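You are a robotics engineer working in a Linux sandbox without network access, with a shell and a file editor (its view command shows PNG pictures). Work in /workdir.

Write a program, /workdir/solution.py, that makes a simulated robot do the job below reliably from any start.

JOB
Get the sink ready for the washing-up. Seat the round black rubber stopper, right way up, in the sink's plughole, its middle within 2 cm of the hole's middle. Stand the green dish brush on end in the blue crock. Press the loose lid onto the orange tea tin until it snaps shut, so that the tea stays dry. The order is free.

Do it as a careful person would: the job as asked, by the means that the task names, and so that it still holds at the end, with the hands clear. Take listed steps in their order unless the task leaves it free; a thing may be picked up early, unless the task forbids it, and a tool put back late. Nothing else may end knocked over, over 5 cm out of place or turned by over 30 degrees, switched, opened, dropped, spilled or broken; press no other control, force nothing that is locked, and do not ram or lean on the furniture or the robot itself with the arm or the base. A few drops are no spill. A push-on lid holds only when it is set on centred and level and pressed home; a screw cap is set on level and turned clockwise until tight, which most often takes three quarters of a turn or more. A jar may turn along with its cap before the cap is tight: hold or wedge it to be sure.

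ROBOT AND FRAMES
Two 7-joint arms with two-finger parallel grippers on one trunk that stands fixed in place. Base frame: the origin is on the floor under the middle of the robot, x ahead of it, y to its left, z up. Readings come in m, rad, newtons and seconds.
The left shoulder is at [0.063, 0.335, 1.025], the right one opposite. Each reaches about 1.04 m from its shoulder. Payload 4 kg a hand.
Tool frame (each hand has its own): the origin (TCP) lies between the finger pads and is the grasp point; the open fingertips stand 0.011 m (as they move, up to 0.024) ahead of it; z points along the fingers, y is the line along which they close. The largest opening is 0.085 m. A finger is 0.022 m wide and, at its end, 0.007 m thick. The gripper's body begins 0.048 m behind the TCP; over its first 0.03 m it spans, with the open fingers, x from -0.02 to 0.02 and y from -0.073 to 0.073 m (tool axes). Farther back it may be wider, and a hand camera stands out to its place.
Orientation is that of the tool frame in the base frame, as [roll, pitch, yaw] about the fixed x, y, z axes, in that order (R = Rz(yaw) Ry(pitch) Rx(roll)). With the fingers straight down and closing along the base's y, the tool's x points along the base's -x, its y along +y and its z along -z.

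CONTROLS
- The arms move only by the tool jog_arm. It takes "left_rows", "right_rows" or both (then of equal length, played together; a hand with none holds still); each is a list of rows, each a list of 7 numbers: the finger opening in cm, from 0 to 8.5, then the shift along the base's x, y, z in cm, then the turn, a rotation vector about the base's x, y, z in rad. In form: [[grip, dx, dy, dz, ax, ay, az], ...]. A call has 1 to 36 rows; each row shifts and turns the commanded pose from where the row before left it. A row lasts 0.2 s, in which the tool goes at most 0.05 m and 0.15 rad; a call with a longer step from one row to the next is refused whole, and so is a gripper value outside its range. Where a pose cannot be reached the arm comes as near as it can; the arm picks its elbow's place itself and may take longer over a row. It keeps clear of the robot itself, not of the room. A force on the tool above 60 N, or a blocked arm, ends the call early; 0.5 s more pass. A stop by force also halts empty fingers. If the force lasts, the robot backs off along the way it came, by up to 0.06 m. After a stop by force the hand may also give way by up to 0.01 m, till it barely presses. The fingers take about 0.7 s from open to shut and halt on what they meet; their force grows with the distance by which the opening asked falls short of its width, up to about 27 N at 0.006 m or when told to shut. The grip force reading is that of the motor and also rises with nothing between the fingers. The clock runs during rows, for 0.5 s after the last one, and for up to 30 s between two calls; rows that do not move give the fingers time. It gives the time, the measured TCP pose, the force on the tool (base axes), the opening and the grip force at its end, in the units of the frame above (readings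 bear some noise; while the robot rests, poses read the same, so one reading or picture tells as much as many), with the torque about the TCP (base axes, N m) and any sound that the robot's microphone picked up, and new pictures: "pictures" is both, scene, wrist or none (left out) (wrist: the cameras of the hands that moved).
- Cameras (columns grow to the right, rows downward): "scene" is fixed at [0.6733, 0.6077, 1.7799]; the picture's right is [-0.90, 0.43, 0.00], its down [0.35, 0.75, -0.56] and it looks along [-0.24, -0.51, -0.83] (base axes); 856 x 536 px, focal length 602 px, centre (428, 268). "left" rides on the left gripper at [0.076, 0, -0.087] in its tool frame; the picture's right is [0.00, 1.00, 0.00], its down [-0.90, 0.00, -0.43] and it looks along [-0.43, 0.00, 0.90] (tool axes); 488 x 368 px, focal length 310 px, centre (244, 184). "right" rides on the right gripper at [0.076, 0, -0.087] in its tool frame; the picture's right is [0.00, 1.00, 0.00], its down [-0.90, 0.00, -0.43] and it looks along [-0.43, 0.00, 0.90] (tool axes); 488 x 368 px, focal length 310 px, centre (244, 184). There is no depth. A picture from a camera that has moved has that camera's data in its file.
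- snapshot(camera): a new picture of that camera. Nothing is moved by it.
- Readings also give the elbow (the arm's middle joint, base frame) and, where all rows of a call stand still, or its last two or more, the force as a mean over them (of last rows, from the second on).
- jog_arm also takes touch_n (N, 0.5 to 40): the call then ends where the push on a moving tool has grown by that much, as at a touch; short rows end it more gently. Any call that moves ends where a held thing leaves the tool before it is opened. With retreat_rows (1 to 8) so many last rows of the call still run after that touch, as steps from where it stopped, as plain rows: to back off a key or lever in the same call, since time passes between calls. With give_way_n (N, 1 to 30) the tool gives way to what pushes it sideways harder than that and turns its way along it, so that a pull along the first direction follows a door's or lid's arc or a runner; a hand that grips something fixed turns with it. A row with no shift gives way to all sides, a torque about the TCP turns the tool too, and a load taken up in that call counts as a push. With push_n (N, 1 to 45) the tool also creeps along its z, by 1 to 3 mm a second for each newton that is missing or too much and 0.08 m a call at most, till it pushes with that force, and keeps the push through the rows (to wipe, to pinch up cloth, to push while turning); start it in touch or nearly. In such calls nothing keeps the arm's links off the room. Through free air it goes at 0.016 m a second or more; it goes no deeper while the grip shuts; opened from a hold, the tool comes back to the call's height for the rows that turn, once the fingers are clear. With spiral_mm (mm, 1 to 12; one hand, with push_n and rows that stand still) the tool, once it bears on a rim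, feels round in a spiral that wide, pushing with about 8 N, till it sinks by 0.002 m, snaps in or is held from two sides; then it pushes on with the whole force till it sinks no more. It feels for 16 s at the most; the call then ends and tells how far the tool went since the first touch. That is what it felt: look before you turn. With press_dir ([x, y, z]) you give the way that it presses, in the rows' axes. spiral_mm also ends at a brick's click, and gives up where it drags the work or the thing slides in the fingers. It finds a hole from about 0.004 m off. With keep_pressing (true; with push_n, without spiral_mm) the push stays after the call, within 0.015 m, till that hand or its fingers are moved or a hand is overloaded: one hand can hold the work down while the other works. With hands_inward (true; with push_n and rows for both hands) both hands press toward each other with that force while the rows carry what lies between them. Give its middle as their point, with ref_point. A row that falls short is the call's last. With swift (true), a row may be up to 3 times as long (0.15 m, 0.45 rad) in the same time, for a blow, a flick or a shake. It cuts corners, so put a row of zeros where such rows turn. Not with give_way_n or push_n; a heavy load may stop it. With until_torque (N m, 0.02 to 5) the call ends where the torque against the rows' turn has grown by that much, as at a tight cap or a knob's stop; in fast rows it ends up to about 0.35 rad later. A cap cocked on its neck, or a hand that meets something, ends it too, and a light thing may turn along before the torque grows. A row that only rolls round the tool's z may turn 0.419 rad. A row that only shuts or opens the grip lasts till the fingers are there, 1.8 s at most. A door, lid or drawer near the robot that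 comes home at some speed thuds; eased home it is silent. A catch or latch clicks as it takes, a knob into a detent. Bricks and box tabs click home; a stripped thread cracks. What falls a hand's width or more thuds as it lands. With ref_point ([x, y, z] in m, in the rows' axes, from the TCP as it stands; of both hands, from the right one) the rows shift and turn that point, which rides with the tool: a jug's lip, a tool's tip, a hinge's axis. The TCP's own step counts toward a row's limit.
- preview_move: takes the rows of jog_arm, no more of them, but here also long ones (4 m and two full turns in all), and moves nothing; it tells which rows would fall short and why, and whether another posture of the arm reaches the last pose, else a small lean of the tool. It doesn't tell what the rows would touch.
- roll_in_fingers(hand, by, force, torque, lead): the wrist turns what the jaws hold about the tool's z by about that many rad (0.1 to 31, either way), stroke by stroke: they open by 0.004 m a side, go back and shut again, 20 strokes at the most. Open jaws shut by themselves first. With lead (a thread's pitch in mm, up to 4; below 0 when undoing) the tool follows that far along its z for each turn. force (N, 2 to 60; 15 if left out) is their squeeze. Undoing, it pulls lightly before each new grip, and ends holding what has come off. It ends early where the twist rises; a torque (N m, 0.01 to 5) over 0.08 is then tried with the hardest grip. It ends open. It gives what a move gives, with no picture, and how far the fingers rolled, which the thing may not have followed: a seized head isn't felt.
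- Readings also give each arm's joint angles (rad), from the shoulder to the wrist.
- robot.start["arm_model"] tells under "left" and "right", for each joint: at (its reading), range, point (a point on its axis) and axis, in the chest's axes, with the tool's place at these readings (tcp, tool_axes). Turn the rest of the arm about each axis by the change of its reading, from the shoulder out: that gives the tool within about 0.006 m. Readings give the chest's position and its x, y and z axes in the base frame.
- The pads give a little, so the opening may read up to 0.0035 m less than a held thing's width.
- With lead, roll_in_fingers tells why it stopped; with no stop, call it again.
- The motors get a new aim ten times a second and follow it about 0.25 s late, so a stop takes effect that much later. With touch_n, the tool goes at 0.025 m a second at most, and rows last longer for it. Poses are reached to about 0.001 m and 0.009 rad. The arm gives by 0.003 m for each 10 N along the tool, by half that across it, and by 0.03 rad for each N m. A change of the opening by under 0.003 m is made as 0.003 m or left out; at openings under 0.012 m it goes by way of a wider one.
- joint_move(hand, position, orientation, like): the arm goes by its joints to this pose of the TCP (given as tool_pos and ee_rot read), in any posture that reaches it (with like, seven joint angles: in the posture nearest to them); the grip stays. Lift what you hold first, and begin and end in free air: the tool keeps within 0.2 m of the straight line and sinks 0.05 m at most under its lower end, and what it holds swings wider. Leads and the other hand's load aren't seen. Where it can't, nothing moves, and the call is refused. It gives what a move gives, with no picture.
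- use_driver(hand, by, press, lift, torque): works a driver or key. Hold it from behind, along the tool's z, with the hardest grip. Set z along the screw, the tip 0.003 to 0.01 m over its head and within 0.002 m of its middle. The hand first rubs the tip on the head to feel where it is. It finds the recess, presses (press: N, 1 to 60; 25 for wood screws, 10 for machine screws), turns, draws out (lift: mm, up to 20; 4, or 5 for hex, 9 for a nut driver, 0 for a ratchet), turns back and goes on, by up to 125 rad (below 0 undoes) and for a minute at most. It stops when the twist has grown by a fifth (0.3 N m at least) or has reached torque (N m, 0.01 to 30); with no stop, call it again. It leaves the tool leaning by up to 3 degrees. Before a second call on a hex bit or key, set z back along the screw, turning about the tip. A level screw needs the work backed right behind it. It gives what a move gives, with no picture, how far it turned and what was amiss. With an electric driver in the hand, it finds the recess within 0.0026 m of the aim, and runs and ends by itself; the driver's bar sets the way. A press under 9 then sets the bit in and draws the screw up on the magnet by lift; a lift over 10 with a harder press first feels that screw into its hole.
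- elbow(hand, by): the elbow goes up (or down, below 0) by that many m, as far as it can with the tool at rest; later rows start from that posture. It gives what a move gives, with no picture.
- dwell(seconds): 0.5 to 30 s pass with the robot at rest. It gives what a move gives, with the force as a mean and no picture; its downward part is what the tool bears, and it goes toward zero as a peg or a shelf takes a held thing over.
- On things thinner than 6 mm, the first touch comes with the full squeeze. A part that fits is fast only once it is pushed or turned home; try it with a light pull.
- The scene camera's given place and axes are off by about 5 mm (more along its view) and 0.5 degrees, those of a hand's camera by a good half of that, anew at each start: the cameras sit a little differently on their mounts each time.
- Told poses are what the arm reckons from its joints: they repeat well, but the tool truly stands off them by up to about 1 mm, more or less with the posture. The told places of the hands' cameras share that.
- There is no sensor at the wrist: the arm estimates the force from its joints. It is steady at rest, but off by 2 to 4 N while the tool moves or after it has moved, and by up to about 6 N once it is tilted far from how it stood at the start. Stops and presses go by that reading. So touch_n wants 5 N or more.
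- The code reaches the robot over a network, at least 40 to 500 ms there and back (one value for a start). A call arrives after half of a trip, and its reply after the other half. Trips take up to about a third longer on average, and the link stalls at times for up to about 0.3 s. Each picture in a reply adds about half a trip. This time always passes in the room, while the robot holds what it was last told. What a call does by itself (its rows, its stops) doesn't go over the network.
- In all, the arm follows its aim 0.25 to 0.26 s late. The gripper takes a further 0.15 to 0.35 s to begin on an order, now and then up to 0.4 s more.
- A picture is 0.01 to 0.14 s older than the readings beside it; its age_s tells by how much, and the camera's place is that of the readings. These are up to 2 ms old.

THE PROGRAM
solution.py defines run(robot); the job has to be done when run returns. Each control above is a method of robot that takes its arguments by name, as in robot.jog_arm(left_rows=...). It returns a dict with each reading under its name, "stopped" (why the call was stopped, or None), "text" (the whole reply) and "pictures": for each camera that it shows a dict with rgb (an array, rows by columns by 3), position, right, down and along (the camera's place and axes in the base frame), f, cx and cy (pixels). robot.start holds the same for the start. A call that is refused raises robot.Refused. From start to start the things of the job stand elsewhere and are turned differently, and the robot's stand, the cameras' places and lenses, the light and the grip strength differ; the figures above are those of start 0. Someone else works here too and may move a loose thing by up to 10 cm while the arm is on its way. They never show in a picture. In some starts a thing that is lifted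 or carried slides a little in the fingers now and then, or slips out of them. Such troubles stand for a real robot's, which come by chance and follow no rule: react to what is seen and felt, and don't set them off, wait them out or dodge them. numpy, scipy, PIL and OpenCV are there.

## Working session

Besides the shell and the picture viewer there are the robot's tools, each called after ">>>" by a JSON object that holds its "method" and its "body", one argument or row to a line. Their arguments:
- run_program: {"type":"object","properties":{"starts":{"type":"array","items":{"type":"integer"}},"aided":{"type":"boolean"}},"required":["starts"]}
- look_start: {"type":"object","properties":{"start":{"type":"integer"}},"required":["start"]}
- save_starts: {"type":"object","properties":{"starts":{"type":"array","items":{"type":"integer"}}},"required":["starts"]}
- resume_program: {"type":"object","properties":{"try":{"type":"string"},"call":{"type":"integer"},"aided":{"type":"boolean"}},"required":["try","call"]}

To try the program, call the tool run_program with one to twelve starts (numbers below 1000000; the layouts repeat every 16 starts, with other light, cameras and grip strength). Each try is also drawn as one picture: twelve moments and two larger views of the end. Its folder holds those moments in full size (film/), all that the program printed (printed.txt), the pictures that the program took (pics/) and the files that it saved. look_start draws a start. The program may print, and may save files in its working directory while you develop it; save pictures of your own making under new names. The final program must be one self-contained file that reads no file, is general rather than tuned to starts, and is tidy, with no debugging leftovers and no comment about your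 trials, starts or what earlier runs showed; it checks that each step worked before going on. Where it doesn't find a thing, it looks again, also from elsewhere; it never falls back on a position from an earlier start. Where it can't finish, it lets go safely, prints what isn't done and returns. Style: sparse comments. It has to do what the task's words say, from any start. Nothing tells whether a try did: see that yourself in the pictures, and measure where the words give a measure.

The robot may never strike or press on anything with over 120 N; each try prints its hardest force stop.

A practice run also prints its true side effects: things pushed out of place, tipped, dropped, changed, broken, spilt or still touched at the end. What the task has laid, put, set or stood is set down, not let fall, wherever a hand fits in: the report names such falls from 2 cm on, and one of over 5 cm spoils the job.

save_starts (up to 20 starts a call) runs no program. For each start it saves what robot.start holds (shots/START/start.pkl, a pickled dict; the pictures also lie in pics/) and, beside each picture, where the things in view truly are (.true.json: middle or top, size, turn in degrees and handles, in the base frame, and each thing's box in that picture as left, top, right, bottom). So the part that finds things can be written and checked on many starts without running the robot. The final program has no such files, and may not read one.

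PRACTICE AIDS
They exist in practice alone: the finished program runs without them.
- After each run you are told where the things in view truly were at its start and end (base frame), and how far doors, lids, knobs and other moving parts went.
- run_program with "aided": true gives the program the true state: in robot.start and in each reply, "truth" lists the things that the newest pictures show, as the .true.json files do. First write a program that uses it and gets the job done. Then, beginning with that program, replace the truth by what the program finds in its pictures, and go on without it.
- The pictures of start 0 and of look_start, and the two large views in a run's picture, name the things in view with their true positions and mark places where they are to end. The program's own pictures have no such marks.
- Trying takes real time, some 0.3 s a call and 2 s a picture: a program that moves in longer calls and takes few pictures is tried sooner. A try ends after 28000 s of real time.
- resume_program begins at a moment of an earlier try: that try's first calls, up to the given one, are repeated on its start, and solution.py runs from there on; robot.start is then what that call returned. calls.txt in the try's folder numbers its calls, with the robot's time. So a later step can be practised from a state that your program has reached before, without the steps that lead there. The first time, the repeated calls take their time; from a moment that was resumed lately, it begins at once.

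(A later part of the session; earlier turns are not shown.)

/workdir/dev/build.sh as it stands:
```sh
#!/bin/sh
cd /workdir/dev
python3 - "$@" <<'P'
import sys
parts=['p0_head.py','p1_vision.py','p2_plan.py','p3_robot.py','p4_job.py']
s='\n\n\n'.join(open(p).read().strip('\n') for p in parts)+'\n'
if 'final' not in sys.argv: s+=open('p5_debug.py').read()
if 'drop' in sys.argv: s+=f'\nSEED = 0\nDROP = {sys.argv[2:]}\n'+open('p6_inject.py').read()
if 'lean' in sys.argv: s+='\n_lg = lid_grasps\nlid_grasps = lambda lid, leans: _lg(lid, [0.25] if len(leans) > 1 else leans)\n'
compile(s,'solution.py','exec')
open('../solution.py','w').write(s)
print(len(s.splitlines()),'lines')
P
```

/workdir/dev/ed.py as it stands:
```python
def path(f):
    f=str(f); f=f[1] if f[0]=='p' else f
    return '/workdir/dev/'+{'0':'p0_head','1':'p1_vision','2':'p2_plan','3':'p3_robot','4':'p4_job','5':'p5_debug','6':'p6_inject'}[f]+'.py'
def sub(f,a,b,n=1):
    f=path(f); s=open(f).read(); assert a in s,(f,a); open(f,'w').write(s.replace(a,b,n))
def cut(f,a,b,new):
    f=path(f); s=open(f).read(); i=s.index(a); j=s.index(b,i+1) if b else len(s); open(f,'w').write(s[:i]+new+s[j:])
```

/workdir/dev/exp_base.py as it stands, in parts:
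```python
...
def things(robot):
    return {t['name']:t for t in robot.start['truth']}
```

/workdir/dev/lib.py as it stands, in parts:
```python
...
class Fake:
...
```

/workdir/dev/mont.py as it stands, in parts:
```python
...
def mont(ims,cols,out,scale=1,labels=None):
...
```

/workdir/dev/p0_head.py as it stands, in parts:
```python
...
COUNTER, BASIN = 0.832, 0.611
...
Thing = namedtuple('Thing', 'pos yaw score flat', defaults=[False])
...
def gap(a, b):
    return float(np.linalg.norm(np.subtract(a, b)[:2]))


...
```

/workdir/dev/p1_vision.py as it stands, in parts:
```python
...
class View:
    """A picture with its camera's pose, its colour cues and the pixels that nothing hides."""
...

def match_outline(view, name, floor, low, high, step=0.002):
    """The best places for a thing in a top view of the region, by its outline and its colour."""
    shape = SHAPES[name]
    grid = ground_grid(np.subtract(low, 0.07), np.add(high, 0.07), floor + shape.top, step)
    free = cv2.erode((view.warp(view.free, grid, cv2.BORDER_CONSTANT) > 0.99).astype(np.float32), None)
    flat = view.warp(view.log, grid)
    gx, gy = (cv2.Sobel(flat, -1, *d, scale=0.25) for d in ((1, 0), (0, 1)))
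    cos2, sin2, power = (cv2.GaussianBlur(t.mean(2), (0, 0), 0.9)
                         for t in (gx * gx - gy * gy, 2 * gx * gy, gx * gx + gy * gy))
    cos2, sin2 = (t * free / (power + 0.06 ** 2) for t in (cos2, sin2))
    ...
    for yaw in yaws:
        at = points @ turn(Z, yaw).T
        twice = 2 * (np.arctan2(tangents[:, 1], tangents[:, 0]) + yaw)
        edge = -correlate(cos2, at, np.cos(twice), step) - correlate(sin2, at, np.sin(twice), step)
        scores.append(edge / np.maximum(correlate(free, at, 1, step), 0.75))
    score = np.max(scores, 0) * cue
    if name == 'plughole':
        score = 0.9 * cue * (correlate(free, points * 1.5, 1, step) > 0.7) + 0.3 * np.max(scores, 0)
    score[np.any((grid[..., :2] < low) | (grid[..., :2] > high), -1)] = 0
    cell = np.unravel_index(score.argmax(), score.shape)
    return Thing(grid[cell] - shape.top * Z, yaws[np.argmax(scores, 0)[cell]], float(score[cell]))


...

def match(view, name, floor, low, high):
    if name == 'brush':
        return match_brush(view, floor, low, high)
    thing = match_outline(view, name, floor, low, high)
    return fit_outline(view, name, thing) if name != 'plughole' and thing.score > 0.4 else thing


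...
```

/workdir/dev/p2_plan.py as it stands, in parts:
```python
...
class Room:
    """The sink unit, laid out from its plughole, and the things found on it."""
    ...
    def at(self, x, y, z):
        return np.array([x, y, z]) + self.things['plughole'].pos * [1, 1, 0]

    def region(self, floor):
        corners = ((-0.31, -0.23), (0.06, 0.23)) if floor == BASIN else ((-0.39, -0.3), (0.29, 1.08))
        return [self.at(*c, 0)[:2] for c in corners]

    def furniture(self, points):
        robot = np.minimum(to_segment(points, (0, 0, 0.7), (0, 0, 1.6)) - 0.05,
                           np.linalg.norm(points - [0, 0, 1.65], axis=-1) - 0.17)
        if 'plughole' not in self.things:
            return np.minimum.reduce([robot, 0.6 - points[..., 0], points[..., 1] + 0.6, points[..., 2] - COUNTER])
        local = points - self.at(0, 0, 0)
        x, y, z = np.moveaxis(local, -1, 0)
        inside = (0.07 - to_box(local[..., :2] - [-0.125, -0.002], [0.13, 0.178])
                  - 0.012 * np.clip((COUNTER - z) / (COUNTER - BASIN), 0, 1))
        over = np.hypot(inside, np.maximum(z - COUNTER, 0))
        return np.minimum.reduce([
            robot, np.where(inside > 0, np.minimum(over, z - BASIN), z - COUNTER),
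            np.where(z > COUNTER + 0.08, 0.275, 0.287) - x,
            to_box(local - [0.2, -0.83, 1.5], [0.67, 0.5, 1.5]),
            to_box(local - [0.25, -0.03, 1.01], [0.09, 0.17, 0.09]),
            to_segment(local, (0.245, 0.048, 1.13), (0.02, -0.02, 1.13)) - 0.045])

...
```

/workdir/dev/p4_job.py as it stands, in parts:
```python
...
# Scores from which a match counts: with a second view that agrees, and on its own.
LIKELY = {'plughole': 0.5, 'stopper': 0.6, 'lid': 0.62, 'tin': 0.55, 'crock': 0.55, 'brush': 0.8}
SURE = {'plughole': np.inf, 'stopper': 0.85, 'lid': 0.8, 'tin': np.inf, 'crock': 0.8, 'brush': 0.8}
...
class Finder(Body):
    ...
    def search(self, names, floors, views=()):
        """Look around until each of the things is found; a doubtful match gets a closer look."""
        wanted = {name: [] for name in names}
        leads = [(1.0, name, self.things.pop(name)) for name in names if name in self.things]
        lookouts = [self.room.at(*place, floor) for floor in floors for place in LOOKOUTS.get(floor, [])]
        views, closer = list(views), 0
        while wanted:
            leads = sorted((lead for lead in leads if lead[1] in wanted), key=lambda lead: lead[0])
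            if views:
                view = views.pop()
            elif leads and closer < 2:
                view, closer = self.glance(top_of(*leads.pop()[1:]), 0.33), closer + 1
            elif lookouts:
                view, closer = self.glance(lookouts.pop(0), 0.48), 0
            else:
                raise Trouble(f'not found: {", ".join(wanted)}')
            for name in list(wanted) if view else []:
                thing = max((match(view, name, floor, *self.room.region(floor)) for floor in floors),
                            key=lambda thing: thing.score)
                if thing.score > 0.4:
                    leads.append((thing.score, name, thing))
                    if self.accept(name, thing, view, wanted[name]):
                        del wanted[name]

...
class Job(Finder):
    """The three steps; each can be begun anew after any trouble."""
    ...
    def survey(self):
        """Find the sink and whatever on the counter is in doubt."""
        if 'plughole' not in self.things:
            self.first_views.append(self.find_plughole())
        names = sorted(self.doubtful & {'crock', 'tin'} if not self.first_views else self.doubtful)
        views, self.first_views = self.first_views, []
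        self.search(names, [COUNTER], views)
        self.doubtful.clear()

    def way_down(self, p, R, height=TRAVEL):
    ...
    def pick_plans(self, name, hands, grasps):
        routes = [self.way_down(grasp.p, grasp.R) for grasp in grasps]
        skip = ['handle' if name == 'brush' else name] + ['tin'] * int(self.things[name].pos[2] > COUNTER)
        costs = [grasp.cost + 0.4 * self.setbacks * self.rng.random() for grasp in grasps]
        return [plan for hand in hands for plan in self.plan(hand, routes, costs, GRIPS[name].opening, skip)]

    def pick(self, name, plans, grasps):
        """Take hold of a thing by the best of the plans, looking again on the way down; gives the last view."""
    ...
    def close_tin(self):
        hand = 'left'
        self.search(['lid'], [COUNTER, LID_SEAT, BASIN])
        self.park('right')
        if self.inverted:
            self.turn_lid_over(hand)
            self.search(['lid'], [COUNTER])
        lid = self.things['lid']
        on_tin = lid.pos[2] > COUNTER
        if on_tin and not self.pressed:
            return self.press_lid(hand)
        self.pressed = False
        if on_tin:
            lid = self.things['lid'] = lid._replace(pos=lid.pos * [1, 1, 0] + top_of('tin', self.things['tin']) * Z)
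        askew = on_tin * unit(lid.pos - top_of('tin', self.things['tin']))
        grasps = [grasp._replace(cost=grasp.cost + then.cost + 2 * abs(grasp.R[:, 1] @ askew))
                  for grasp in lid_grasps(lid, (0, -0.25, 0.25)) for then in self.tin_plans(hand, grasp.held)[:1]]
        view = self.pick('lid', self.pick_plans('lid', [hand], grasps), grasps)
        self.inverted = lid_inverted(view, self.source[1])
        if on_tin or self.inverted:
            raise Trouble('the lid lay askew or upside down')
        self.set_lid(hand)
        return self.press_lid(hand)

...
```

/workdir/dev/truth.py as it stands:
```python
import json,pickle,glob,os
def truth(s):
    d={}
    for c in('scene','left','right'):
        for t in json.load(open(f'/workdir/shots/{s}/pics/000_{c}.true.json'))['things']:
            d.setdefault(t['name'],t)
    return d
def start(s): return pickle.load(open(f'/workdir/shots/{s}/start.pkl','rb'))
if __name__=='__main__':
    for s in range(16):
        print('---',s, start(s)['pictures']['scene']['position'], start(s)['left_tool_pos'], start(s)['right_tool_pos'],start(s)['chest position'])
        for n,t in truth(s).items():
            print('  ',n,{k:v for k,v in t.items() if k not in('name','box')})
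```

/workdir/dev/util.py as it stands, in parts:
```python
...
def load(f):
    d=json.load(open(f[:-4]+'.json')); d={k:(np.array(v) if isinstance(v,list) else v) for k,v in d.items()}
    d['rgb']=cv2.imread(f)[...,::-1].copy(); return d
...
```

>>> {"method": "run_program", "body": {
  "starts": [112,113,114,115,116,117,118,119,120,121,122,123]
}}

```text
start 112: the program ran to its end; ended at 233 s after 104 calls; force stops 0; side effects: none; picture: runs/029_start112/film.png
truly, at the start (base frame, m): rubber sink stopper middle [0.47, -0.22, 0.627], turned -90.0 degrees; sink's plughole top [0.689, -0.337, 0.612], turned -90.0 degrees; dish brush middle [0.699, 0.24, 0.851], turned 76.0 degrees; utensil crock middle [0.377, 0.115, 0.912], turned -161.0 degrees; tea tin middle [0.591, 0.207, 0.888], turned 90.0 degrees
truly, at the end (base frame, m): rubber sink stopper middle [0.688, -0.335, 0.628], turned 165.0 degrees; sink's plughole top [0.689, -0.337, 0.612], turned -90.0 degrees; dish brush middle [0.391, 0.085, 0.942], turned 114.0 degrees; utensil crock middle [0.377, 0.115, 0.912], turned -161.0 degrees; tea tin middle [0.589, 0.204, 0.888], turned 90.0 degrees
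truly, parts that move: tap spout turns from 0 (shut) to -50 (open) degrees: 0 at the start, 0 to 0 on the way, 0 at the end; tap lever turns from 0 (shut) to 36 (open) degrees: -0 at the start, -0 to -0 on the way, -0 at the end; tap heat collar turns from 0 (shut) to 40 (open) degrees: 0 at the start, 0 to 0 on the way, 0 at the end

start 113: the program ran to its end; ended at 345 s after 160 calls; force stops 0; side effects: none; picture: runs/029_start113/film.png
truly, at the start (base frame, m): rubber sink stopper middle [0.42, -0.22, 0.627], turned -90.0 degrees; sink's plughole top [0.639, -0.337, 0.612], turned -90.0 degrees; dish brush middle [0.702, 0.18, 0.851], turned 13.0 degrees; utensil crock middle [0.619, 0.011, 0.912], turned 1.0 degrees; tea tin middle [0.619, 0.414, 0.888], turned 104.0 degrees
truly, at the end (base frame, m): rubber sink stopper middle [0.641, -0.336, 0.627], turned 165.0 degrees; sink's plughole top [0.639, -0.337, 0.612], turned -90.0 degrees; dish brush middle [0.603, -0.022, 0.943], turned 61.0 degrees; utensil crock middle [0.619, 0.011, 0.912], turned 1.0 degrees; tea tin middle [0.622, 0.417, 0.888], turned 104.0 degrees
truly, parts that move: tap spout turns from 0 (shut) to -50 (open) degrees: 0 at the start, 0 to 0 on the way, 0 at the end; tap lever turns from 0 (shut) to 36 (open) degrees: -0 at the start, -0 to -0 on the way, -0 at the end; tap heat collar turns from 0 (shut) to 40 (open) degrees: 0 at the start, 0 to 0 on the way, 0 at the end
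Trying again: the brush is not where it was

start 114: the program ran to its end; ended at 302 s after 138 calls; force stops 0; side effects: none; picture: runs/029_start114/film.png
truly, at the start (base frame, m): rubber sink stopper middle [0.42, -0.17, 0.627], turned -90.0 degrees; sink's plughole top [0.639, -0.287, 0.612], turned -90.0 degrees; dish brush middle [0.857, 0.199, 0.851], turned -130.0 degrees; utensil crock middle [0.361, 0.287, 0.912], turned -100.0 degrees; tea tin middle [0.616, 0.35, 0.888], turned -74.0 degrees; lid middle [0.48, 0.42, 0.841], turned -90.0 degrees
truly, at the end (base frame, m): rubber sink stopper middle [0.639, -0.289, 0.628], turned -29.0 degrees; sink's plughole top [0.639, -0.287, 0.612], turned -90.0 degrees; dish brush middle [0.358, 0.318, 0.941], turned -90.0 degrees; utensil crock middle [0.361, 0.287, 0.912], turned -100.0 degrees; tea tin middle [0.618, 0.353, 0.888], turned -74.0 degrees
truly, parts that move: tap spout turns from 0 (shut) to -50 (open) degrees: 0 at the start, 0 to 0 on the way, 0 at the end; tap lever turns from 0 (shut) to 36 (open) degrees: -0 at the start, -0 to -0 on the way, -0 at the end
Trying again: the stopper is not where it was

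start 115: the program ran to its end; ended at 366 s after 165 calls; force stops 0; side effects: none; picture: runs/029_start115/film.png
truly, at the start (base frame, m): rubber sink stopper middle [0.42, -0.22, 0.627], turned -90.0 degrees; sink's plughole top [0.639, -0.337, 0.612], turned -90.0 degrees; dish brush middle [0.668, 0.142, 0.851], turned -94.0 degrees; utensil crock middle [0.491, 0.224, 0.912], turned -25.0 degrees; tea tin middle [0.352, 0.295, 0.888], turned 92.0 degrees; lid middle [0.48, 0.37, 0.841], turned -90.0 degrees
truly, at the end (base frame, m): rubber sink stopper middle [0.636, -0.333, 0.627], turned -164.0 degrees; sink's plughole top [0.639, -0.337, 0.612], turned -90.0 degrees; dish brush middle [0.466, 0.203, 0.941], turned 38.0 degrees; utensil crock middle [0.491, 0.224, 0.912], turned -25.0 degrees; tea tin middle [0.35, 0.293, 0.888], turned 93.0 degrees; lid middle [0.35, 0.293, 0.939], turned -87.0 degrees
truly, parts that move: tap spout turns from 0 (shut) to -50 (open) degrees: 0 at the start, 0 to 0 on the way, 0 at the end; tap lever turns from 0 (shut) to 36 (open) degrees: -0 at the start, -0 to -0 on the way, -0 at the end
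Trying again: it slipped out of the fingers
Trying again: it slipped out of the fingers

start 116: the program ran to its end; ended at 377 s after 151 calls; force stops 0; side effects: none; picture: runs/029_start116/film.png
truly, at the start (base frame, m): rubber sink stopper middle [0.42, -0.27, 0.627], turned -90.0 degrees; sink's plughole top [0.639, -0.387, 0.612], turned -90.0 degrees; dish brush middle [0.805, 0.132, 0.851], turned -136.0 degrees; utensil crock middle [0.513, -0.001, 0.912], turned 73.0 degrees; tea tin middle [0.591, 0.218, 0.888], turned -148.0 degrees; lid middle [0.48, 0.32, 0.841], turned -90.0 degrees
truly, at the end (base frame, m): rubber sink stopper middle [0.641, -0.39, 0.628], turned -47.0 degrees; sink's plughole top [0.639, -0.387, 0.612], turned -90.0 degrees; dish brush middle [0.512, 0.034, 0.943], turned -96.0 degrees; utensil crock middle [0.513, -0.001, 0.912], turned 73.0 degrees; tea tin middle [0.592, 0.221, 0.888], turned -148.0 degrees
truly, parts that move: tap spout turns from 0 (shut) to -50 (open) degrees: 0 at the start, 0 to 0 on the way, 0 at the end; tap lever turns from 0 (shut) to 36 (open) degrees: -0 at the start, -0 to -0 on the way, -0 at the end; tap heat collar turns from 0 (shut) to 40 (open) degrees: 0 at the start, 0 to 0 on the way, 0 at the end
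Trying again: the stopper is not where it was

start 117: the program ran to its end; ended at 335 s after 139 calls; force stops 0; side effects: none; picture: runs/029_start117/film.png
truly, at the start (base frame, m): rubber sink stopper middle [0.42, -0.27, 0.627], turned -90.0 degrees; sink's plughole top [0.639, -0.387, 0.612], turned -90.0 degrees; dish brush middle [0.806, 0.125, 0.851], turned -151.0 degrees; utensil crock middle [0.352, -0.003, 0.912], turned 94.0 degrees; tea tin middle [0.424, 0.148, 0.888], turned 85.0 degrees; lid middle [0.48, 0.32, 0.841], turned -90.0 degrees
truly, at the end (base frame, m): rubber sink stopper middle [0.637, -0.388, 0.627], turned 15.0 degrees; sink's plughole top [0.639, -0.387, 0.612], turned -90.0 degrees; dish brush middle [0.362, -0.035, 0.942], turned 112.0 degrees; utensil crock middle [0.352, -0.003, 0.912], turned 94.0 degrees; tea tin middle [0.421, 0.145, 0.888], turned 85.0 degrees
truly, parts that move: tap spout turns from 0 (shut) to -50 (open) degrees: 0 at the start, 0 to 0 on the way, 0 at the end; tap lever turns from 0 (shut) to 36 (open) degrees: -0 at the start, -0 to -0 on the way, -0 at the end; tap heat collar turns from 0 (shut) to 40 (open) degrees: 0 at the start, 0 to 0 on the way, 0 at the end

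start 118: the program ran to its end; ended at 287 s after 116 calls; force stops 0; side effects: none; picture: runs/029_start118/film.png
truly, at the start (base frame, m): rubber sink stopper middle [0.42, -0.22, 0.627], turned -90.0 degrees; sink's plughole top [0.639, -0.337, 0.612], turned -90.0 degrees; dish brush middle [0.711, 0.132, 0.851], turned -42.0 degrees; utensil crock middle [0.333, 0.201, 0.912], turned 124.0 degrees; tea tin middle [0.621, 0.308, 0.888], turned 161.0 degrees; lid middle [0.48, 0.37, 0.841], turned -90.0 degrees
truly, at the end (base frame, m): rubber sink stopper middle [0.64, -0.337, 0.628], turned -44.0 degrees; sink's plughole top [0.639, -0.337, 0.612], turned -90.0 degrees; dish brush middle [0.348, 0.232, 0.942], turned -117.0 degrees; utensil crock middle [0.333, 0.201, 0.912], turned 124.0 degrees; tea tin middle [0.625, 0.309, 0.888], turned 161.0 degrees
truly, parts that move: tap spout turns from 0 (shut) to -50 (open) degrees: 0 at the start, 0 to 0 on the way, 0 at the end
Trying again: the stopper is not where it was

start 119: the program ran to its end; ended at 318 s after 137 calls; force stops 0; side effects: none; picture: runs/029_start119/film.png
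truly, at the start (base frame, m): rubber sink stopper middle [0.42, -0.27, 0.627], turned -90.0 degrees; sink's plughole top [0.639, -0.387, 0.612], turned -90.0 degrees; dish brush middle [0.739, 0.231, 0.851], turned 129.0 degrees; utensil crock middle [0.425, -0.034, 0.912], turned -50.0 degrees; tea tin middle [0.642, 0.077, 0.888], turned 86.0 degrees; lid middle [0.48, 0.32, 0.841], turned -90.0 degrees
truly, at the end (base frame, m): rubber sink stopper middle [0.637, -0.387, 0.628], turned 165.0 degrees; sink's plughole top [0.639, -0.387, 0.612], turned -90.0 degrees; dish brush middle [0.431, -0.065, 0.941], turned 95.0 degrees; utensil crock middle [0.425, -0.034, 0.912], turned -50.0 degrees; tea tin middle [0.641, 0.073, 0.888], turned 86.0 degrees
truly, parts that move: tap spout turns from 0 (shut) to -50 (open) degrees: 0 at the start, 0 to 0 on the way, 0 at the end

start 120: the program ran to its end; ended at 279 s after 118 calls; force stops 0; side effects: none; picture: runs/029_start120/film.png
truly, at the start (base frame, m): rubber sink stopper middle [0.42, -0.27, 0.627], turned -90.0 degrees; sink's plughole top [0.639, -0.387, 0.612], turned -90.0 degrees; dish brush middle [0.795, 0.223, 0.851], turned -39.0 degrees; utensil crock middle [0.367, 0.005, 0.912], turned -93.0 degrees; tea tin middle [0.35, 0.131, 0.888], turned 96.0 degrees; lid middle [0.48, 0.32, 0.841], turned -90.0 degrees
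truly, at the end (base frame, m): rubber sink stopper middle [0.64, -0.386, 0.628], turned -145.0 degrees; sink's plughole top [0.639, -0.387, 0.612], turned -90.0 degrees; dish brush middle [0.336, 0.008, 0.941], turned -10.0 degrees; utensil crock middle [0.367, 0.005, 0.912], turned -93.0 degrees; tea tin middle [0.347, 0.133, 0.888], turned 96.0 degrees
truly, parts that move: tap spout turns from 0 (shut) to -50 (open) degrees: 0 at the start, 0 to 0 on the way, 0 at the end; tap lever turns from 0 (shut) to 36 (open) degrees: -0 at the start, -0 to -0 on the way, -0 at the end; tap heat collar turns from 0 (shut) to 40 (open) degrees: 0 at the start, 0 to 0 on the way, 0 at the end
Trying again: the stopper is not where it was

start 121: the program ran to its end; ended at 361 s after 153 calls; force stops 0; side effects: none; picture: runs/029_start121/film.png
truly, at the start (base frame, m): rubber sink stopper middle [0.42, -0.22, 0.627], turned -90.0 degrees; sink's plughole top [0.639, -0.337, 0.612], turned -90.0 degrees; dish brush middle [0.688, 0.318, 0.851], turned 166.0 degrees; utensil crock middle [0.502, 0.142, 0.912], turned 48.0 degrees; tea tin middle [0.327, 0.313, 0.888], turned 46.0 degrees
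truly, at the end (base frame, m): rubber sink stopper middle [0.64, -0.337, 0.627], turned -165.0 degrees; sink's plughole top [0.639, -0.337, 0.612], turned -90.0 degrees; dish brush middle [0.47, 0.126, 0.942], turned 20.0 degrees; utensil crock middle [0.502, 0.142, 0.912], turned 48.0 degrees; tea tin middle [0.323, 0.313, 0.888], turned 46.0 degrees; lid middle [0.323, 0.313, 0.939], turned -134.0 degrees
truly, parts that move: tap spout turns from 0 (shut) to -50 (open) degrees: 0 at the start, 0 to 0 on the way, 0 at the end
Trying again: the brush is not where it was

start 122: the program ran to its end; ended at 366 s after 152 calls; force stops 0; side effects: none; picture: runs/029_start122/film.png
truly, at the start (base frame, m): rubber sink stopper middle [0.646, -0.278, 0.627], turned -8.0 degrees; sink's plughole top [0.639, -0.387, 0.612], turned -90.0 degrees; dish brush middle [0.765, 0.113, 0.851], turned -102.0 degrees; utensil crock middle [0.365, -0.07, 0.912], turned 142.0 degrees; tea tin middle [0.367, 0.218, 0.888], turned -62.0 degrees; lid middle [0.48, 0.32, 0.841], turned -90.0 degrees
truly, at the end (base frame, m): rubber sink stopper middle [0.639, -0.383, 0.628], turned -82.0 degrees; sink's plughole top [0.639, -0.387, 0.612], turned -90.0 degrees; dish brush middle [0.334, -0.056, 0.942], turned -23.0 degrees; utensil crock middle [0.365, -0.07, 0.912], turned 142.0 degrees; tea tin middle [0.363, 0.22, 0.888], turned -62.0 degrees; lid middle [0.363, 0.22, 0.939], turned -62.0 degrees
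truly, parts that move: tap spout turns from 0 (shut) to -50 (open) degrees: 0 at the start, 0 to 0 on the way, 0 at the end; tap lever turns from 0 (shut) to 36 (open) degrees: -0 at the start, -0 to -0 on the way, -0 at the end; tap heat collar turns from 0 (shut) to 40 (open) degrees: 0 at the start, 0 to 0 on the way, 0 at the end
Trying again: the stopper is not where it was

start 123: the program ran to its end; ended at 337 s after 145 calls; force stops 0; side effects: none; picture: runs/029_start123/film.png
truly, at the start (base frame, m): rubber sink stopper middle [0.47, -0.22, 0.627], turned -90.0 degrees; sink's plughole top [0.689, -0.337, 0.612], turned -90.0 degrees; dish brush middle [0.824, 0.264, 0.851], turned 169.0 degrees; utensil crock middle [0.386, 0.147, 0.912], turned 45.0 degrees; tea tin middle [0.673, 0.417, 0.888], turned 170.0 degrees
truly, at the end (base frame, m): rubber sink stopper middle [0.688, -0.337, 0.628], turned 15.0 degrees; sink's plughole top [0.689, -0.337, 0.612], turned -90.0 degrees; dish brush middle [0.384, 0.175, 0.939], turned -84.0 degrees; utensil crock middle [0.386, 0.147, 0.912], turned 45.0 degrees; tea tin middle [0.673, 0.417, 0.888], turned 170.0 degrees
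truly, parts that move: tap spout turns from 0 (shut) to -50 (open) degrees: 0 at the start, 0 to 0 on the way, 0 at the end; tap lever turns from 0 (shut) to 36 (open) degrees: -0 at the start, -0 to -0 on the way, -0 at the end; tap heat collar turns from 0 (shut) to 40 (open) degrees: 0 at the start, 0 to 0 on the way, 0 at the end
Trying again: the stopper is not where it was
Trying again: no free way to the lid
Trying again: no free way to the lid
Trying again: no free way to the lid
Trying again: no free way to the lid
Trying again: no free way to the lid
Trying again: no free way to the lid
Trying again: no free way to the lid
Trying again: no free way to the lid
Trying again: no free way to the lid
Trying again: no free way to the lid
Not done: snapping the lid onto the tea tin
```

View /workdir/runs/029_start123/film.png

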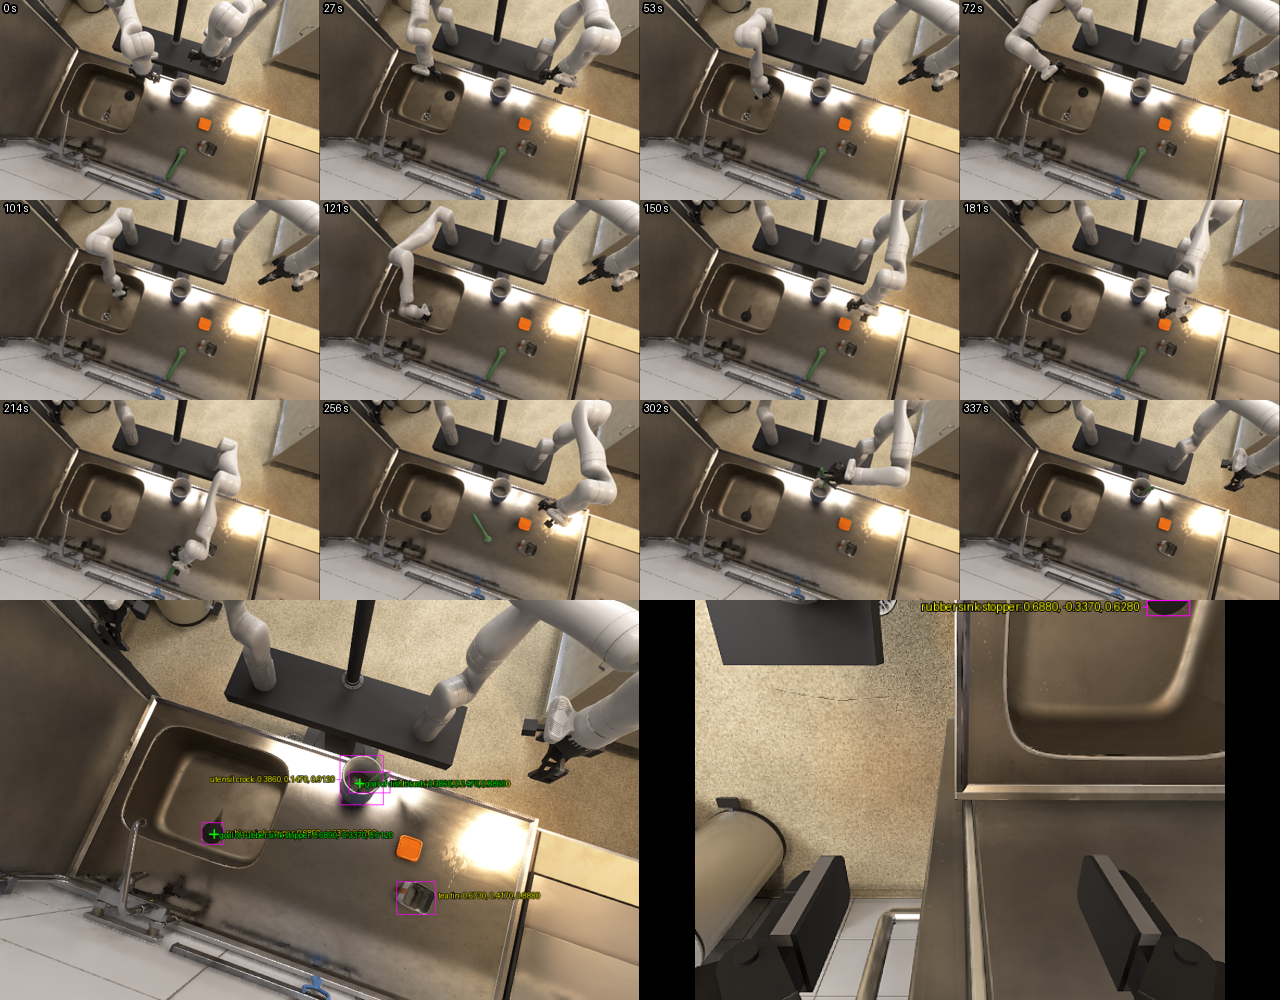

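```bash
cd /workdir; cat runs/029_start123/calls.txt | awk '{printf "%s:%s:%s ", $1,$2,$4}'; ls runs/029_start123/pics; cat dev/t43.py; cat dev/lib.py | head -60
```

```text
1:2.3:joint_move 2:4.1:joint_move 3:4.2:snapshot 4:12.4:joint_move 5:16.5:joint_move 6:16.6:snapshot 7:21.1:joint_move 8:24.8:joint_move 9:24.8:snapshot 10:27.2:joint_move 11:29.3:joint_move 12:31.9:joint_move 13:33.7:jog_arm 14:46.9:jog_arm 15:52.7:jog_arm 16:52.8:snapshot 17:53.9:jog_arm 18:55.0:jog_arm 19:57.2:jog_arm 20:59.3:jog_arm 21:62.7:joint_move 22:65.8:joint_move 23:68.9:joint_move 24:69.0:snapshot 25:72.0:joint_move 26:74.6:joint_move 27:76.4:jog_arm 28:89.6:jog_arm 29:94.4:jog_arm 30:94.4:snapshot 31:95.3:jog_arm 32:96.0:jog_arm 33:96.8:jog_arm 34:97.5:jog_arm 35:99.5:jog_arm 36:101.3:jog_arm 37:102.5:jog_arm 38:107.6:jog_arm 39:110.1:jog_arm 40:112.7:jog_arm 41:113.5:jog_arm 42:119.2:jog_arm 43:121.2:jog_arm 44:122.8:jog_arm 45:123.8:jog_arm 46:123.8:snapshot 47:124.8:jog_arm 48:126.4:jog_arm 49:129.3:jog_arm 50:131.6:jog_arm 51:133.9:joint_move 52:136.0:joint_move 53:136.0:snapshot 54:139.8:joint_move 55:143.9:joint_move 56:144.0:snapshot 57:149.6:joint_move 58:149.6:snapshot 59:154.8:joint_move 60:158.1:joint_move 61:158.2:snapshot 62:160.7:joint_move 63:160.8:snapshot 64:165.4:joint_move 65:165.5:snapshot 66:171.2:joint_move 67:175.2:joint_move 68:175.2:snapshot 69:178.0:joint_move 70:178.0:snapshot 71:180.7:joint_move 72:180.7:snapshot 73:185.5:joint_move 74:185.6:snapshot 75:190.5:joint_move 76:193.7:joint_move 77:193.7:snapshot 78:195.9:joint_move 79:197.8:joint_move 80:201.8:joint_move 81:203.5:joint_move 82:203.6:snapshot 83:206.1:jog_arm 84:214.0:jog_arm 85:214.1:snapshot 86:214.9:jog_arm 87:215.8:jog_arm 88:217.8:jog_arm 89:219.6:jog_arm 90:220.7:jog_arm 91:222.7:jog_arm 92:224.3:jog_arm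 93:227.8:joint_move 94:231.3:joint_move 95:239.5:jog_arm 96:242.2:jog_arm 97:244.0:jog_arm 98:244.9:jog_arm 99:246.5:jog_arm 100:248.2:jog_arm 101:251.4:joint_move 102:254.2:joint_move 103:254.3:snapshot 104:256.4:joint_move 105:258.4:joint_move 106:263.1:joint_move 107:265.6:joint_move 108:267.4:joint_move 109:267.5:snapshot 110:270.1:jog_arm 111:277.8:jog_arm 112:277.9:snapshot 113:278.7:jog_arm 114:279.4:jog_arm 115:280.2:jog_arm 116:282.2:jog_arm 117:284.0:jog_arm 118:285.1:jog_arm 119:286.2:jog_arm 120:287.8:jog_arm 121:290.3:joint_move 122:292.5:joint_move 123:294.8:joint_move 124:298.6:joint_move 125:301.8:joint_move 126:303.8:joint_move 127:305.7:joint_move 128:307.7:joint_move 129:309.8:joint_move 130:309.9:snapshot 131:310.7:jog_arm 132:319.5:jog_arm 133:319.5:snapshot 134:321.4:jog_arm 135:322.3:jog_arm 136:323.1:jog_arm 137:324.4:jog_arm 138:324.5:snapshot 139:326.3:jog_arm 140:328.4:joint_move 141:330.5:joint_move 142:332.6:joint_move 143:334.7:joint_move 144:336.8:joint_move 000_left.json
000_left.png
000_right.json
000_right.png
000_scene.json
000_scene.png
003_right.json
003_right.png
007_left.json
007_left.png
011_right.json
011_right.png
022_right.json
022_right.png
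032_right.json
032_right.png
040_right.json
040_right.png
061_right.json
061_right.png
069_left.json
069_left.png
073_left.json
073_left.png
076_left.json
076_left.png
080_left.json
080_left.png
082_left.json
082_left.png
084_left.json
084_left.png
088_left.json
088_left.png
090_left.json
090_left.png
093_left.json
093_left.png
095_left.json
095_left.png
099_left.json
099_left.png
105_left.json
105_left.png
109_left.json
109_left.png
129_left.json
129_left.png
136_left.json
136_left.png
140_left.json
140_left.png
161_right.json
161_right.png
165_right.json
165_right.png
170_right.json
170_right.png
from data import *
V=views(sys.argv[1]); a,b=map(int,sys.argv[2:4])
ims=[];lab=[]
for v in V:
    if a<=v.rec['call']<=b:
        ims.append(v.rgb[...,::-1].copy()); lab.append(str(v.rec['call']))
mont(ims[:6],3,'/workdir/view/m.png',1,lab)
import sys; sys.path.insert(0,'/workdir/dev')
src='\n'.join(open(f'/workdir/dev/{n}').read() for n in ('p0_head.py','p1_vision.py','p2_plan.py','p3_robot.py','p4_job.py'))
exec(compile(src,'sol','exec'))
from truth import truth,start
from mont import mont
N={'plughole':"sink's plughole",'stopper':'rubber sink stopper','lid':'lid','tin':'tea tin','crock':'utensil crock','brush':'dish brush'}
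class Fake:
    class Refused(Exception): pass
    def __init__(s,st): s.start=st
```

>>> {"method": "save_starts", "body": {
  "starts": [123]
}}

```text
shots/123: start.pkl, pics/000_scene.true.json, pics/000_right.true.json, pics/000_left.true.json
```

```bash
cd /workdir; cat runs/029_start123/pics/007_left.json; cat > dev/r123.py <<'E'
from lib import *
import json
from PIL import Image
D='/workdir/runs/029_start123/pics/'
def pic(n):
    j=json.load(open(D+n+'.json')); j['rgb']=np.array(Image.open(D+n+'.png').convert('RGB')); return j
st=start(123)
job=Job(Fake(st))
job.things['plughole']=Thing(np.array([.689,-.337,BASIN]),0,1)
print(st['chest position'])
for n in ('000_left','000_right','003_right','007_left','011_right','069_left','073_left'):
    v=View(pic(n))
    print(n, np.round(v.eye,3))
    for name in ('tin','lid','crock','brush'):
        t=match(v,name,COUNTER,*job.room.region(COUNTER)); print('   ',name,np.round(t.pos,3),round(np.degrees(t.yaw)),round(t.score,2))
mont([pic(n)['rgb'][...,::-1].copy() for n in ('000_left','000_right','003_right','007_left','011_right','069_left')],3,'/workdir/view/m.png',1,['000l','000r','003','007','011','069'])
E
cd dev; timeout 200 python3 r123.py
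```

```text
{"position": [0.3687, 0.1558, 1.2756], "right": [-0.7071, -0.7071, -0.0014], "down": [-0.6983, 0.6981, 0.1585], "along": [-0.1111, 0.1131, -0.9873], "f": 309.5, "cx": 244.0, "cy": 184.0, "age_s": 0.047}[0.0, -0.0, 1.025]
000_left [0.245 0.196 1.317]
    tin [0.367 0.157 0.832] 20 0.6
    lid [0.529 0.372 0.832] 90 0.84
    crock [0.385 0.147 0.832] 0 0.92
    brush [0.821 0.266 0.832] 169 1.0
000_right [ 0.381 -0.039  1.27 ]
    tin [0.419 0.17  0.832] 66 0.48
    lid [0.519 0.339 0.832] 5 0.21
    crock [0.389 0.145 0.832] 0 0.57
    brush [0.751 0.284 0.832] -159 0.45
003_right [ 0.472 -0.252  1.15 ]
    tin [ 0.536 -0.327  0.832] 87 0.46
    lid [ 0.309 -0.525  0.832] 20 0.08
    crock [ 0.501 -0.259  0.832] 0 0.24
    brush [0. 0. 0.] 0 0.0
007_left [0.369 0.156 1.276]
    tin [0.38  0.147 0.832] 78 0.69
    lid [0.533 0.365 0.832] 0 0.84
    crock [0.389 0.143 0.832] 0 0.47
    brush [0. 0. 0.] 0 0.0
011_right [ 0.527 -0.257  1.137]
    tin [ 0.528 -0.325  0.832] 89 0.49
    lid [ 0.489 -0.217  0.832] 80 0.09
    crock [ 0.541 -0.279  0.832] 0 0.24
    brush [0. 0. 0.] 0 0.0
069_left [0.53  0.371 1.178]
    tin [0.46  0.322 0.832] 5 0.59
    lid [0.534 0.369 0.832] 0 0.93
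    crock [0.435 0.321 0.832] 0 0.24
    brush [0. 0. 0.] 0 0.0
073_left [0.532 0.371 1.178]
    tin [0.674 0.414 0.832] 78 0.71
    lid [0.531 0.367 0.832] 0 0.93
    crock [0.391 0.303 0.832] 0 0.33
    brush [0. 0. 0.] 0 0.0
```

```bash
cd /workdir/dev; python3 - <<'E'
from ed import *
sub(1,'''def match_outline(view, name, floor, low, high, step=0.002):
    """The best places for a thing in a top view of the region, by its outline and its colour."""''',
'''def match_outline(view, name, floor, low, high, crock, step=0.002):
    """The best place for a thing in a top view of the region, by its outline and its colour; not in the crock."""''')
sub(1,'''    score[np.any((grid[..., :2] < low) | (grid[..., :2] > high), -1)] = 0
''','''    score[np.any((grid[..., :2] < low) | (grid[..., :2] > high), -1)] = 0
    if crock:
        score[np.linalg.norm((grid - crock.pos)[..., :2], axis=-1) < 0.08] = 0
''')
sub(1,'''def match(view, name, floor, low, high):''','''def match(view, name, floor, low, high, crock=None):''')
sub(1,'''    thing = match_outline(view, name, floor, low, high)
''','''    thing = match_outline(view, name, floor, low, high, crock)
''')
sub(4,'''                thing = max((match(view, name, floor, *self.room.region(floor)) for floor in floors),
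                            key=lambda thing: thing.score)
''','''                thing = max((match(view, name, floor, *self.room.region(floor), self.things.get('crock'))
                             for floor in floors), key=lambda thing: thing.score)
''')
sub(4,'''        names = sorted(self.doubtful & {'crock', 'tin'} if not self.first_views else self.doubtful)
        views, self.first_views = self.first_views, []
        self.search(names, [COUNTER], views)
        self.doubtful.clear()
''','''        names = self.doubtful & ({'crock', 'tin', 'lid', 'brush'} if self.first_views else {'crock', 'tin'})
        views, self.first_views = self.first_views, []
        for group in names & {'crock'}, names - {'crock'}:
            self.search(sorted(group), [COUNTER], views)
        self.doubtful.clear()
''')
sub(4,'''        view = self.pick('lid', self.pick_plans('lid', [hand], grasps), grasps)
        self.inverted''','''        if not grasps and not on_tin:
            self.doubtful.add('tin')
        view = self.pick('lid', self.pick_plans('lid', [hand], grasps), grasps)
        self.inverted''')
sub(4,"names = self.doubtful & ({'crock', 'tin', 'lid', 'brush'} if self.first_views else {'crock', 'tin'})","names = self.doubtful if self.first_views else self.doubtful & {'crock', 'tin'}")
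sub(5,'''def match(view, name, floor, low, high):
    t = _match(view, name, floor, low, high);''','''def match(view, name, floor, low, high, crock=None):
    t = _match(view, name, floor, low, high, crock);''')
E
cat > r123.py <<'E'
from lib import *
import json, glob, re, pickle
from PIL import Image
from truth import truth
def pic(f):
    j=json.load(open(f[:-4]+'.json')); j['rgb']=np.array(Image.open(f).convert('RGB')); return j
# false matches of the tin and the crock in the first pictures of the unaided tries
for D in sorted(glob.glob('/workdir/runs/029_start*')+glob.glob('/workdir/runs/020_start*')):
    s=int(D.split('start')[1]); T=truth(s%16)
    room=Room(); room.things['plughole']=Thing(np.array(T["sink's plughole"]['top']),0,1)
    crock=Thing(np.array([*T['utensil crock']['centre'][:2],COUNTER]),0,1)
    out=[]
    for f in [f for f in sorted(glob.glob(D+'/pics/*.png')) if 'scene' not in f][:6]:
        v=View(pic(f))
        for c in (None,crock):
            t=match(v,'tin',COUNTER,*room.region(COUNTER),c)
            ok=gap(t.pos,T['tea tin']['centre'])<.015
            out.append(f"{'+' if ok else '-'}{t.score:.2f}"+('/' if c is None else ' '))
    print(s,''.join(out),flush=True)
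E
timeout 550 python3 r123.py
```

```text
100 +0.87/+0.87 -0.68/-0.68 -0.63/-0.63 +0.93/+0.93 -0.52/-0.52 -0.00/-0.00 
101 +0.83/+0.83 -0.53/-0.53 -0.48/-0.48 +0.91/+0.91 -0.57/-0.57 -0.57/-0.57 
102 +0.87/+0.87 -0.60/-0.60 -0.57/-0.57 +0.89/+0.89 -0.61/-0.45 +0.85/+0.85 
103 +0.86/+0.86 -0.71/-0.71 -0.62/-0.62 +0.91/+0.91 -0.50/-0.50 -0.00/-0.00 
104 +0.82/+0.82 +0.61/+0.61 -0.61/-0.61 -0.51/-0.51 -0.00/-0.00 -0.54/-0.54 
105 +0.83/+0.83 -0.52/-0.52 -0.60/-0.60 +0.88/+0.88 +0.90/+0.90 -0.51/-0.51 
106 +0.83/+0.83 -0.52/-0.51 -0.64/-0.64 +0.92/+0.92 -0.58/-0.58 -0.00/-0.00 
107 -0.51/-0.50 -0.55/-0.55 -0.46/-0.46 +0.91/+0.91 -0.52/-0.52 -0.00/-0.00 
108 +0.87/+0.87 -0.54/-0.54 -0.55/-0.55 +0.92/+0.92 -0.49/-0.49 -0.74/-0.74 
109 -0.54/-0.54 -0.54/-0.54 -0.51/-0.51 -0.58/-0.58 -0.42/-0.40 +0.84/+0.84 
110 +0.83/+0.83 -0.65/-0.65 -0.59/-0.59 +0.91/+0.91 -0.51/-0.51 -0.00/-0.00 
111 +0.94/+0.94 -0.56/-0.56 -0.63/-0.63 +0.92/+0.92 -0.60/-0.60 -0.00/-0.00 
112 +0.83/+0.83 +0.58/+0.58 -0.47/-0.47 +0.93/+0.93 -0.51/-0.51 -0.00/-0.00 
113 -0.58/-0.58 -0.56/-0.56 -0.61/-0.61 -0.57/-0.57 -0.58/-0.58 +0.83/+0.83 
114 +0.60/+0.60 -0.58/-0.58 -0.59/-0.59 +0.91/+0.91 -0.52/-0.52 -0.00/-0.00 
115 +0.85/+0.85 -0.53/-0.53 -0.57/-0.57 +0.90/+0.90 +0.92/+0.92 +0.75/+0.75 
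116 +0.86/+0.86 -0.67/-0.67 -0.60/-0.60 +0.93/+0.93 -0.53/-0.53 -0.00/-0.00 
117 +0.89/+0.89 +0.68/+0.68 -0.63/-0.63 -0.45/-0.45 -0.53/-0.53 -0.00/-0.00 
118 +0.89/+0.89 -0.51/-0.51 -0.59/-0.59 +0.91/+0.91 -0.51/-0.51 -0.00/-0.00 
119 +0.86/+0.86 -0.58/-0.58 -0.66/-0.66 +0.92/+0.92 +0.64/+0.64 -0.51/-0.51 
120 +0.82/+0.82 -0.55/-0.55 -0.62/-0.62 +0.93/+0.93 -0.51/-0.51 -0.00/-0.00 
121 +0.79/+0.79 -0.55/-0.55 -0.55/-0.55 +0.90/+0.90 -0.55/-0.55 -0.00/-0.00 
122 +0.80/+0.80 -0.57/-0.57 -0.65/-0.65 +0.89/+0.89 -0.56/-0.56 -0.00/-0.00 
123 -0.60/-0.43 -0.48/-0.47 -0.46/-0.46 -0.69/-0.45 -0.49/-0.49 -0.00/-0.00 
```

```bash
cd /workdir; python3 - <<'E'
import glob,re,numpy as np
best=[];false=[];conf=[]
for f in sorted(glob.glob('runs/0[01]*_start*/log.txt')):
    tr=[];picked=False
    for l in open(f):
        if 'picked' in l: picked=True
        m=re.search(r'match tin 0.832 ([\d.]+) \[(.*?)\] \(\[(.*?)\]',l)
        if m:
            s=float(m[1]); e=np.linalg.norm(eval(m[3]))
            if e<15: (conf if picked else tr).append(s)
            else: false.append((s,f[5:17],m[2],round(e)))
    if tr: best.append((max(tr),tr,f[5:17]))
best.sort(); print(len(best)); print(*best[:8],sep='\n')
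false.sort(reverse=True); print(len(false)); print(*false[:12],sep='\n')
print(np.percentile(conf,[0,2,5,10,25,50]),len(conf))
E
```

```text
72
(0.83, [0.72, 0.72, 0.83], '012_start56/')
(0.83, [0.72, 0.72, 0.83], '013_start56/')
(0.85, [0.51, 0.85], '019_start81/')
(0.85, [0.61, 0.85], '018_start93/')
(0.85, [0.8, 0.85], '014_start73/')
(0.85, [0.85, 0.8], '019_start88/')
(0.86, [0.66, 0.66, 0.86], '012_start53/')
(0.87, [0.87, 0.86], '011_start45/')
152
(0.78, '019_start79/', '0.641, -0.259', 802)
(0.73, '012_start52/', '0.578, 0.204', 19)
(0.73, '012_start52/', '0.578, 0.204', 19)
(0.67, '009_start36/', '0.523, 0.14', 103)
(0.66, '012_start51/', '0.646, -0.201', 577)
(0.64, '019_start92/', '0.386, 0.13', 281)
(0.64, '019_start90/', '0.671, -0.307', 606)
(0.64, '019_start84/', '0.671, -0.303', 527)
(0.63, '019_start85/', '0.67, -0.305', 516)
(0.63, '018_start87/', '0.668, -0.305', 383)
(0.63, '016_start71/', '0.669, -0.304', 382)
(0.63, '011_start42/', '0.645, -0.248', 543)
[0.65   0.7012 0.81   0.85   0.8875 0.91  ] 104
```

```bash
cd /workdir/dev; python3 - <<'E'
from ed import *
sub(1,'''def match_outline(view, name, floor, low, high, crock, step=0.002):
    """The best place for a thing in a top view of the region, by its outline and its colour; not in the crock."""''',
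'''def match_outline(view, name, floor, low, high, taken, step=0.002):
    """The best place for a thing in a top view of the region, by its outline and its colour."""''')
sub(1,'''    if crock:
        score[np.linalg.norm((grid - crock.pos)[..., :2], axis=-1) < 0.08] = 0
''','''    for middle, radius in taken:
        score[np.linalg.norm((grid - middle)[..., :2], axis=-1) < radius] = 0
''')
sub(1,'low, high, crock=None):','low, high, taken=()):')
sub(1,'floor, low, high, crock)\n','floor, low, high, taken)\n')
sub(4,'''                thing = max((match(view, name, floor, *self.room.region(floor), self.things.get('crock'))
                             for floor in floors), key=lambda thing: thing.score)
''','''                thing = max((match(view, name, floor, *self.room.region(floor)) for floor in floors),
                            key=lambda thing: thing.score)
''')
cut(2,'    def region(self, floor):','    def furniture(','''    def region(self, floor):
        """The corners of the area to search at this height, and the circles in it where nothing else can stand."""
        if floor == BASIN:
            return self.at(-0.31, -0.23, 0)[:2], self.at(0.06, 0.23, 0)[:2], []
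        crock = [(self.things['crock'].pos, 0.08)] if 'crock' in self.things else []
        return self.at(-0.39, -0.3, 0)[:2], self.at(0.29, 1.08, 0)[:2], crock + [(self.at(-0.125, 0, 0), 0.19)]

''')
sub(4,"'tin': 0.55, 'crock': 0.55","'tin': 0.7, 'crock': 0.55")
sub(5,'low, high, crock=None):','low, high, taken=()):')
sub(5,'low, high, crock);','low, high, taken);')
E
cd /workdir; python3 - <<'E'
import glob,re,numpy as np
for name in ('crock','lid','stopper','plughole','brush'):
    best=[];false=[]
    for f in sorted(glob.glob('runs/01[1-9]_start*/log.txt')):
        tr=[]
        for l in open(f):
            m=re.search(r'match '+name+r' ([\d.]+) ([\d.]+) \[(.*?)\] \(\[(.*?)\]',l)
            if m:
                s=float(m[2]); e=np.linalg.norm(eval(m[4]))
                if e<20: tr.append(s)
                else: false.append((s,f[5:17],m[1],m[3],round(e)))
        if tr: best.append(max(tr[:3]))
    false.sort(reverse=True); print(name,len(best),sorted(best)[:6],len(false)); print(*false[:5],sep='\n')
E
sh dev/build.sh
```

```text
crock 59 [0.64, 0.71, 0.84, 0.84, 0.84, 0.86] 0

lid 59 [0.93, 0.93, 0.93, 0.93, 0.93, 0.93] 32
(0.95, '017_start77/', '0.832', '0.535, 0.369', 121)
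(0.94, '017_start77/', '0.832', '0.534, 0.369', 122)
(0.92, '017_start77/', '0.832', '0.533, 0.368', 123)
(0.77, '016_start74/', '0.832', '0.308, 0.236', 59)
(0.55, '016_start43/', '0.832', '0.689, 0.478', 63)
stopper 59 [0.85, 0.86, 0.87, 0.88, 0.88, 0.9] 0

plughole 59 [0.74, 0.74, 0.75, 0.75, 0.75, 0.77] 29
(0.79, '011_start47/', '0.611', '0.38, -0.182', 234)
(0.77, '019_start82/', '0.611', '0.432, -0.184', 231)
(0.75, '019_start84/', '0.611', '0.428, -0.284', 235)
(0.74, '014_start62/', '0.611', '0.43, -0.24', 230)
(0.74, '013_start62/', '0.611', '0.43, -0.24', 230)
brush 59 [0.45, 0.98, 1.0, 1.0, 1.0, 1.0] 154
(0.74, '012_start56/', '0.832', '0.679, 0.269', 28)
(0.53, '012_start56/', '0.832', '0.68, 0.262', 21)
(0.49, '012_start56/', '0.832', '0.681, 0.263', 22)
(0.49, '012_start56/', '0.832', '0.68, 0.264', 23)
(0.49, '012_start56/', '0.832', '0.679, 0.264', 23)
1469 lines
```

>>> {"method": "run_program", "body": {
  "starts": [123],
  "aided": true
}}

```text
start 123: the program ran to its end; ended at 296 s after 134 calls; force stops 0; side effects: none; picture: runs/031_start123/film.png
truly, at the start (base frame, m): rubber sink stopper middle [0.47, -0.22, 0.627], turned -90.0 degrees; sink's plughole top [0.689, -0.337, 0.612], turned -90.0 degrees; dish brush middle [0.824, 0.264, 0.851], turned 169.0 degrees; utensil crock middle [0.386, 0.147, 0.912], turned 45.0 degrees; tea tin middle [0.673, 0.417, 0.888], turned 170.0 degrees
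truly, at the end (base frame, m): rubber sink stopper middle [0.686, -0.336, 0.629], turned 164.0 degrees; sink's plughole top [0.689, -0.337, 0.612], turned -90.0 degrees; dish brush middle [0.386, 0.111, 0.943], turned 83.0 degrees; utensil crock middle [0.386, 0.147, 0.912], turned 45.0 degrees; tea tin middle [0.67, 0.42, 0.888], turned 170.0 degrees
truly, parts that move: tap spout turns from 0 (shut) to -50 (open) degrees: 0 at the start, 0 to 0 on the way, 0 at the end; tap lever turns from 0 (shut) to 36 (open) degrees: -0 at the start, -0 to -0 on the way, -0 at the end; tap heat collar turns from 0 (shut) to 40 (open) degrees: 0 at the start, 0 to 0 on the way, 0 at the end
```

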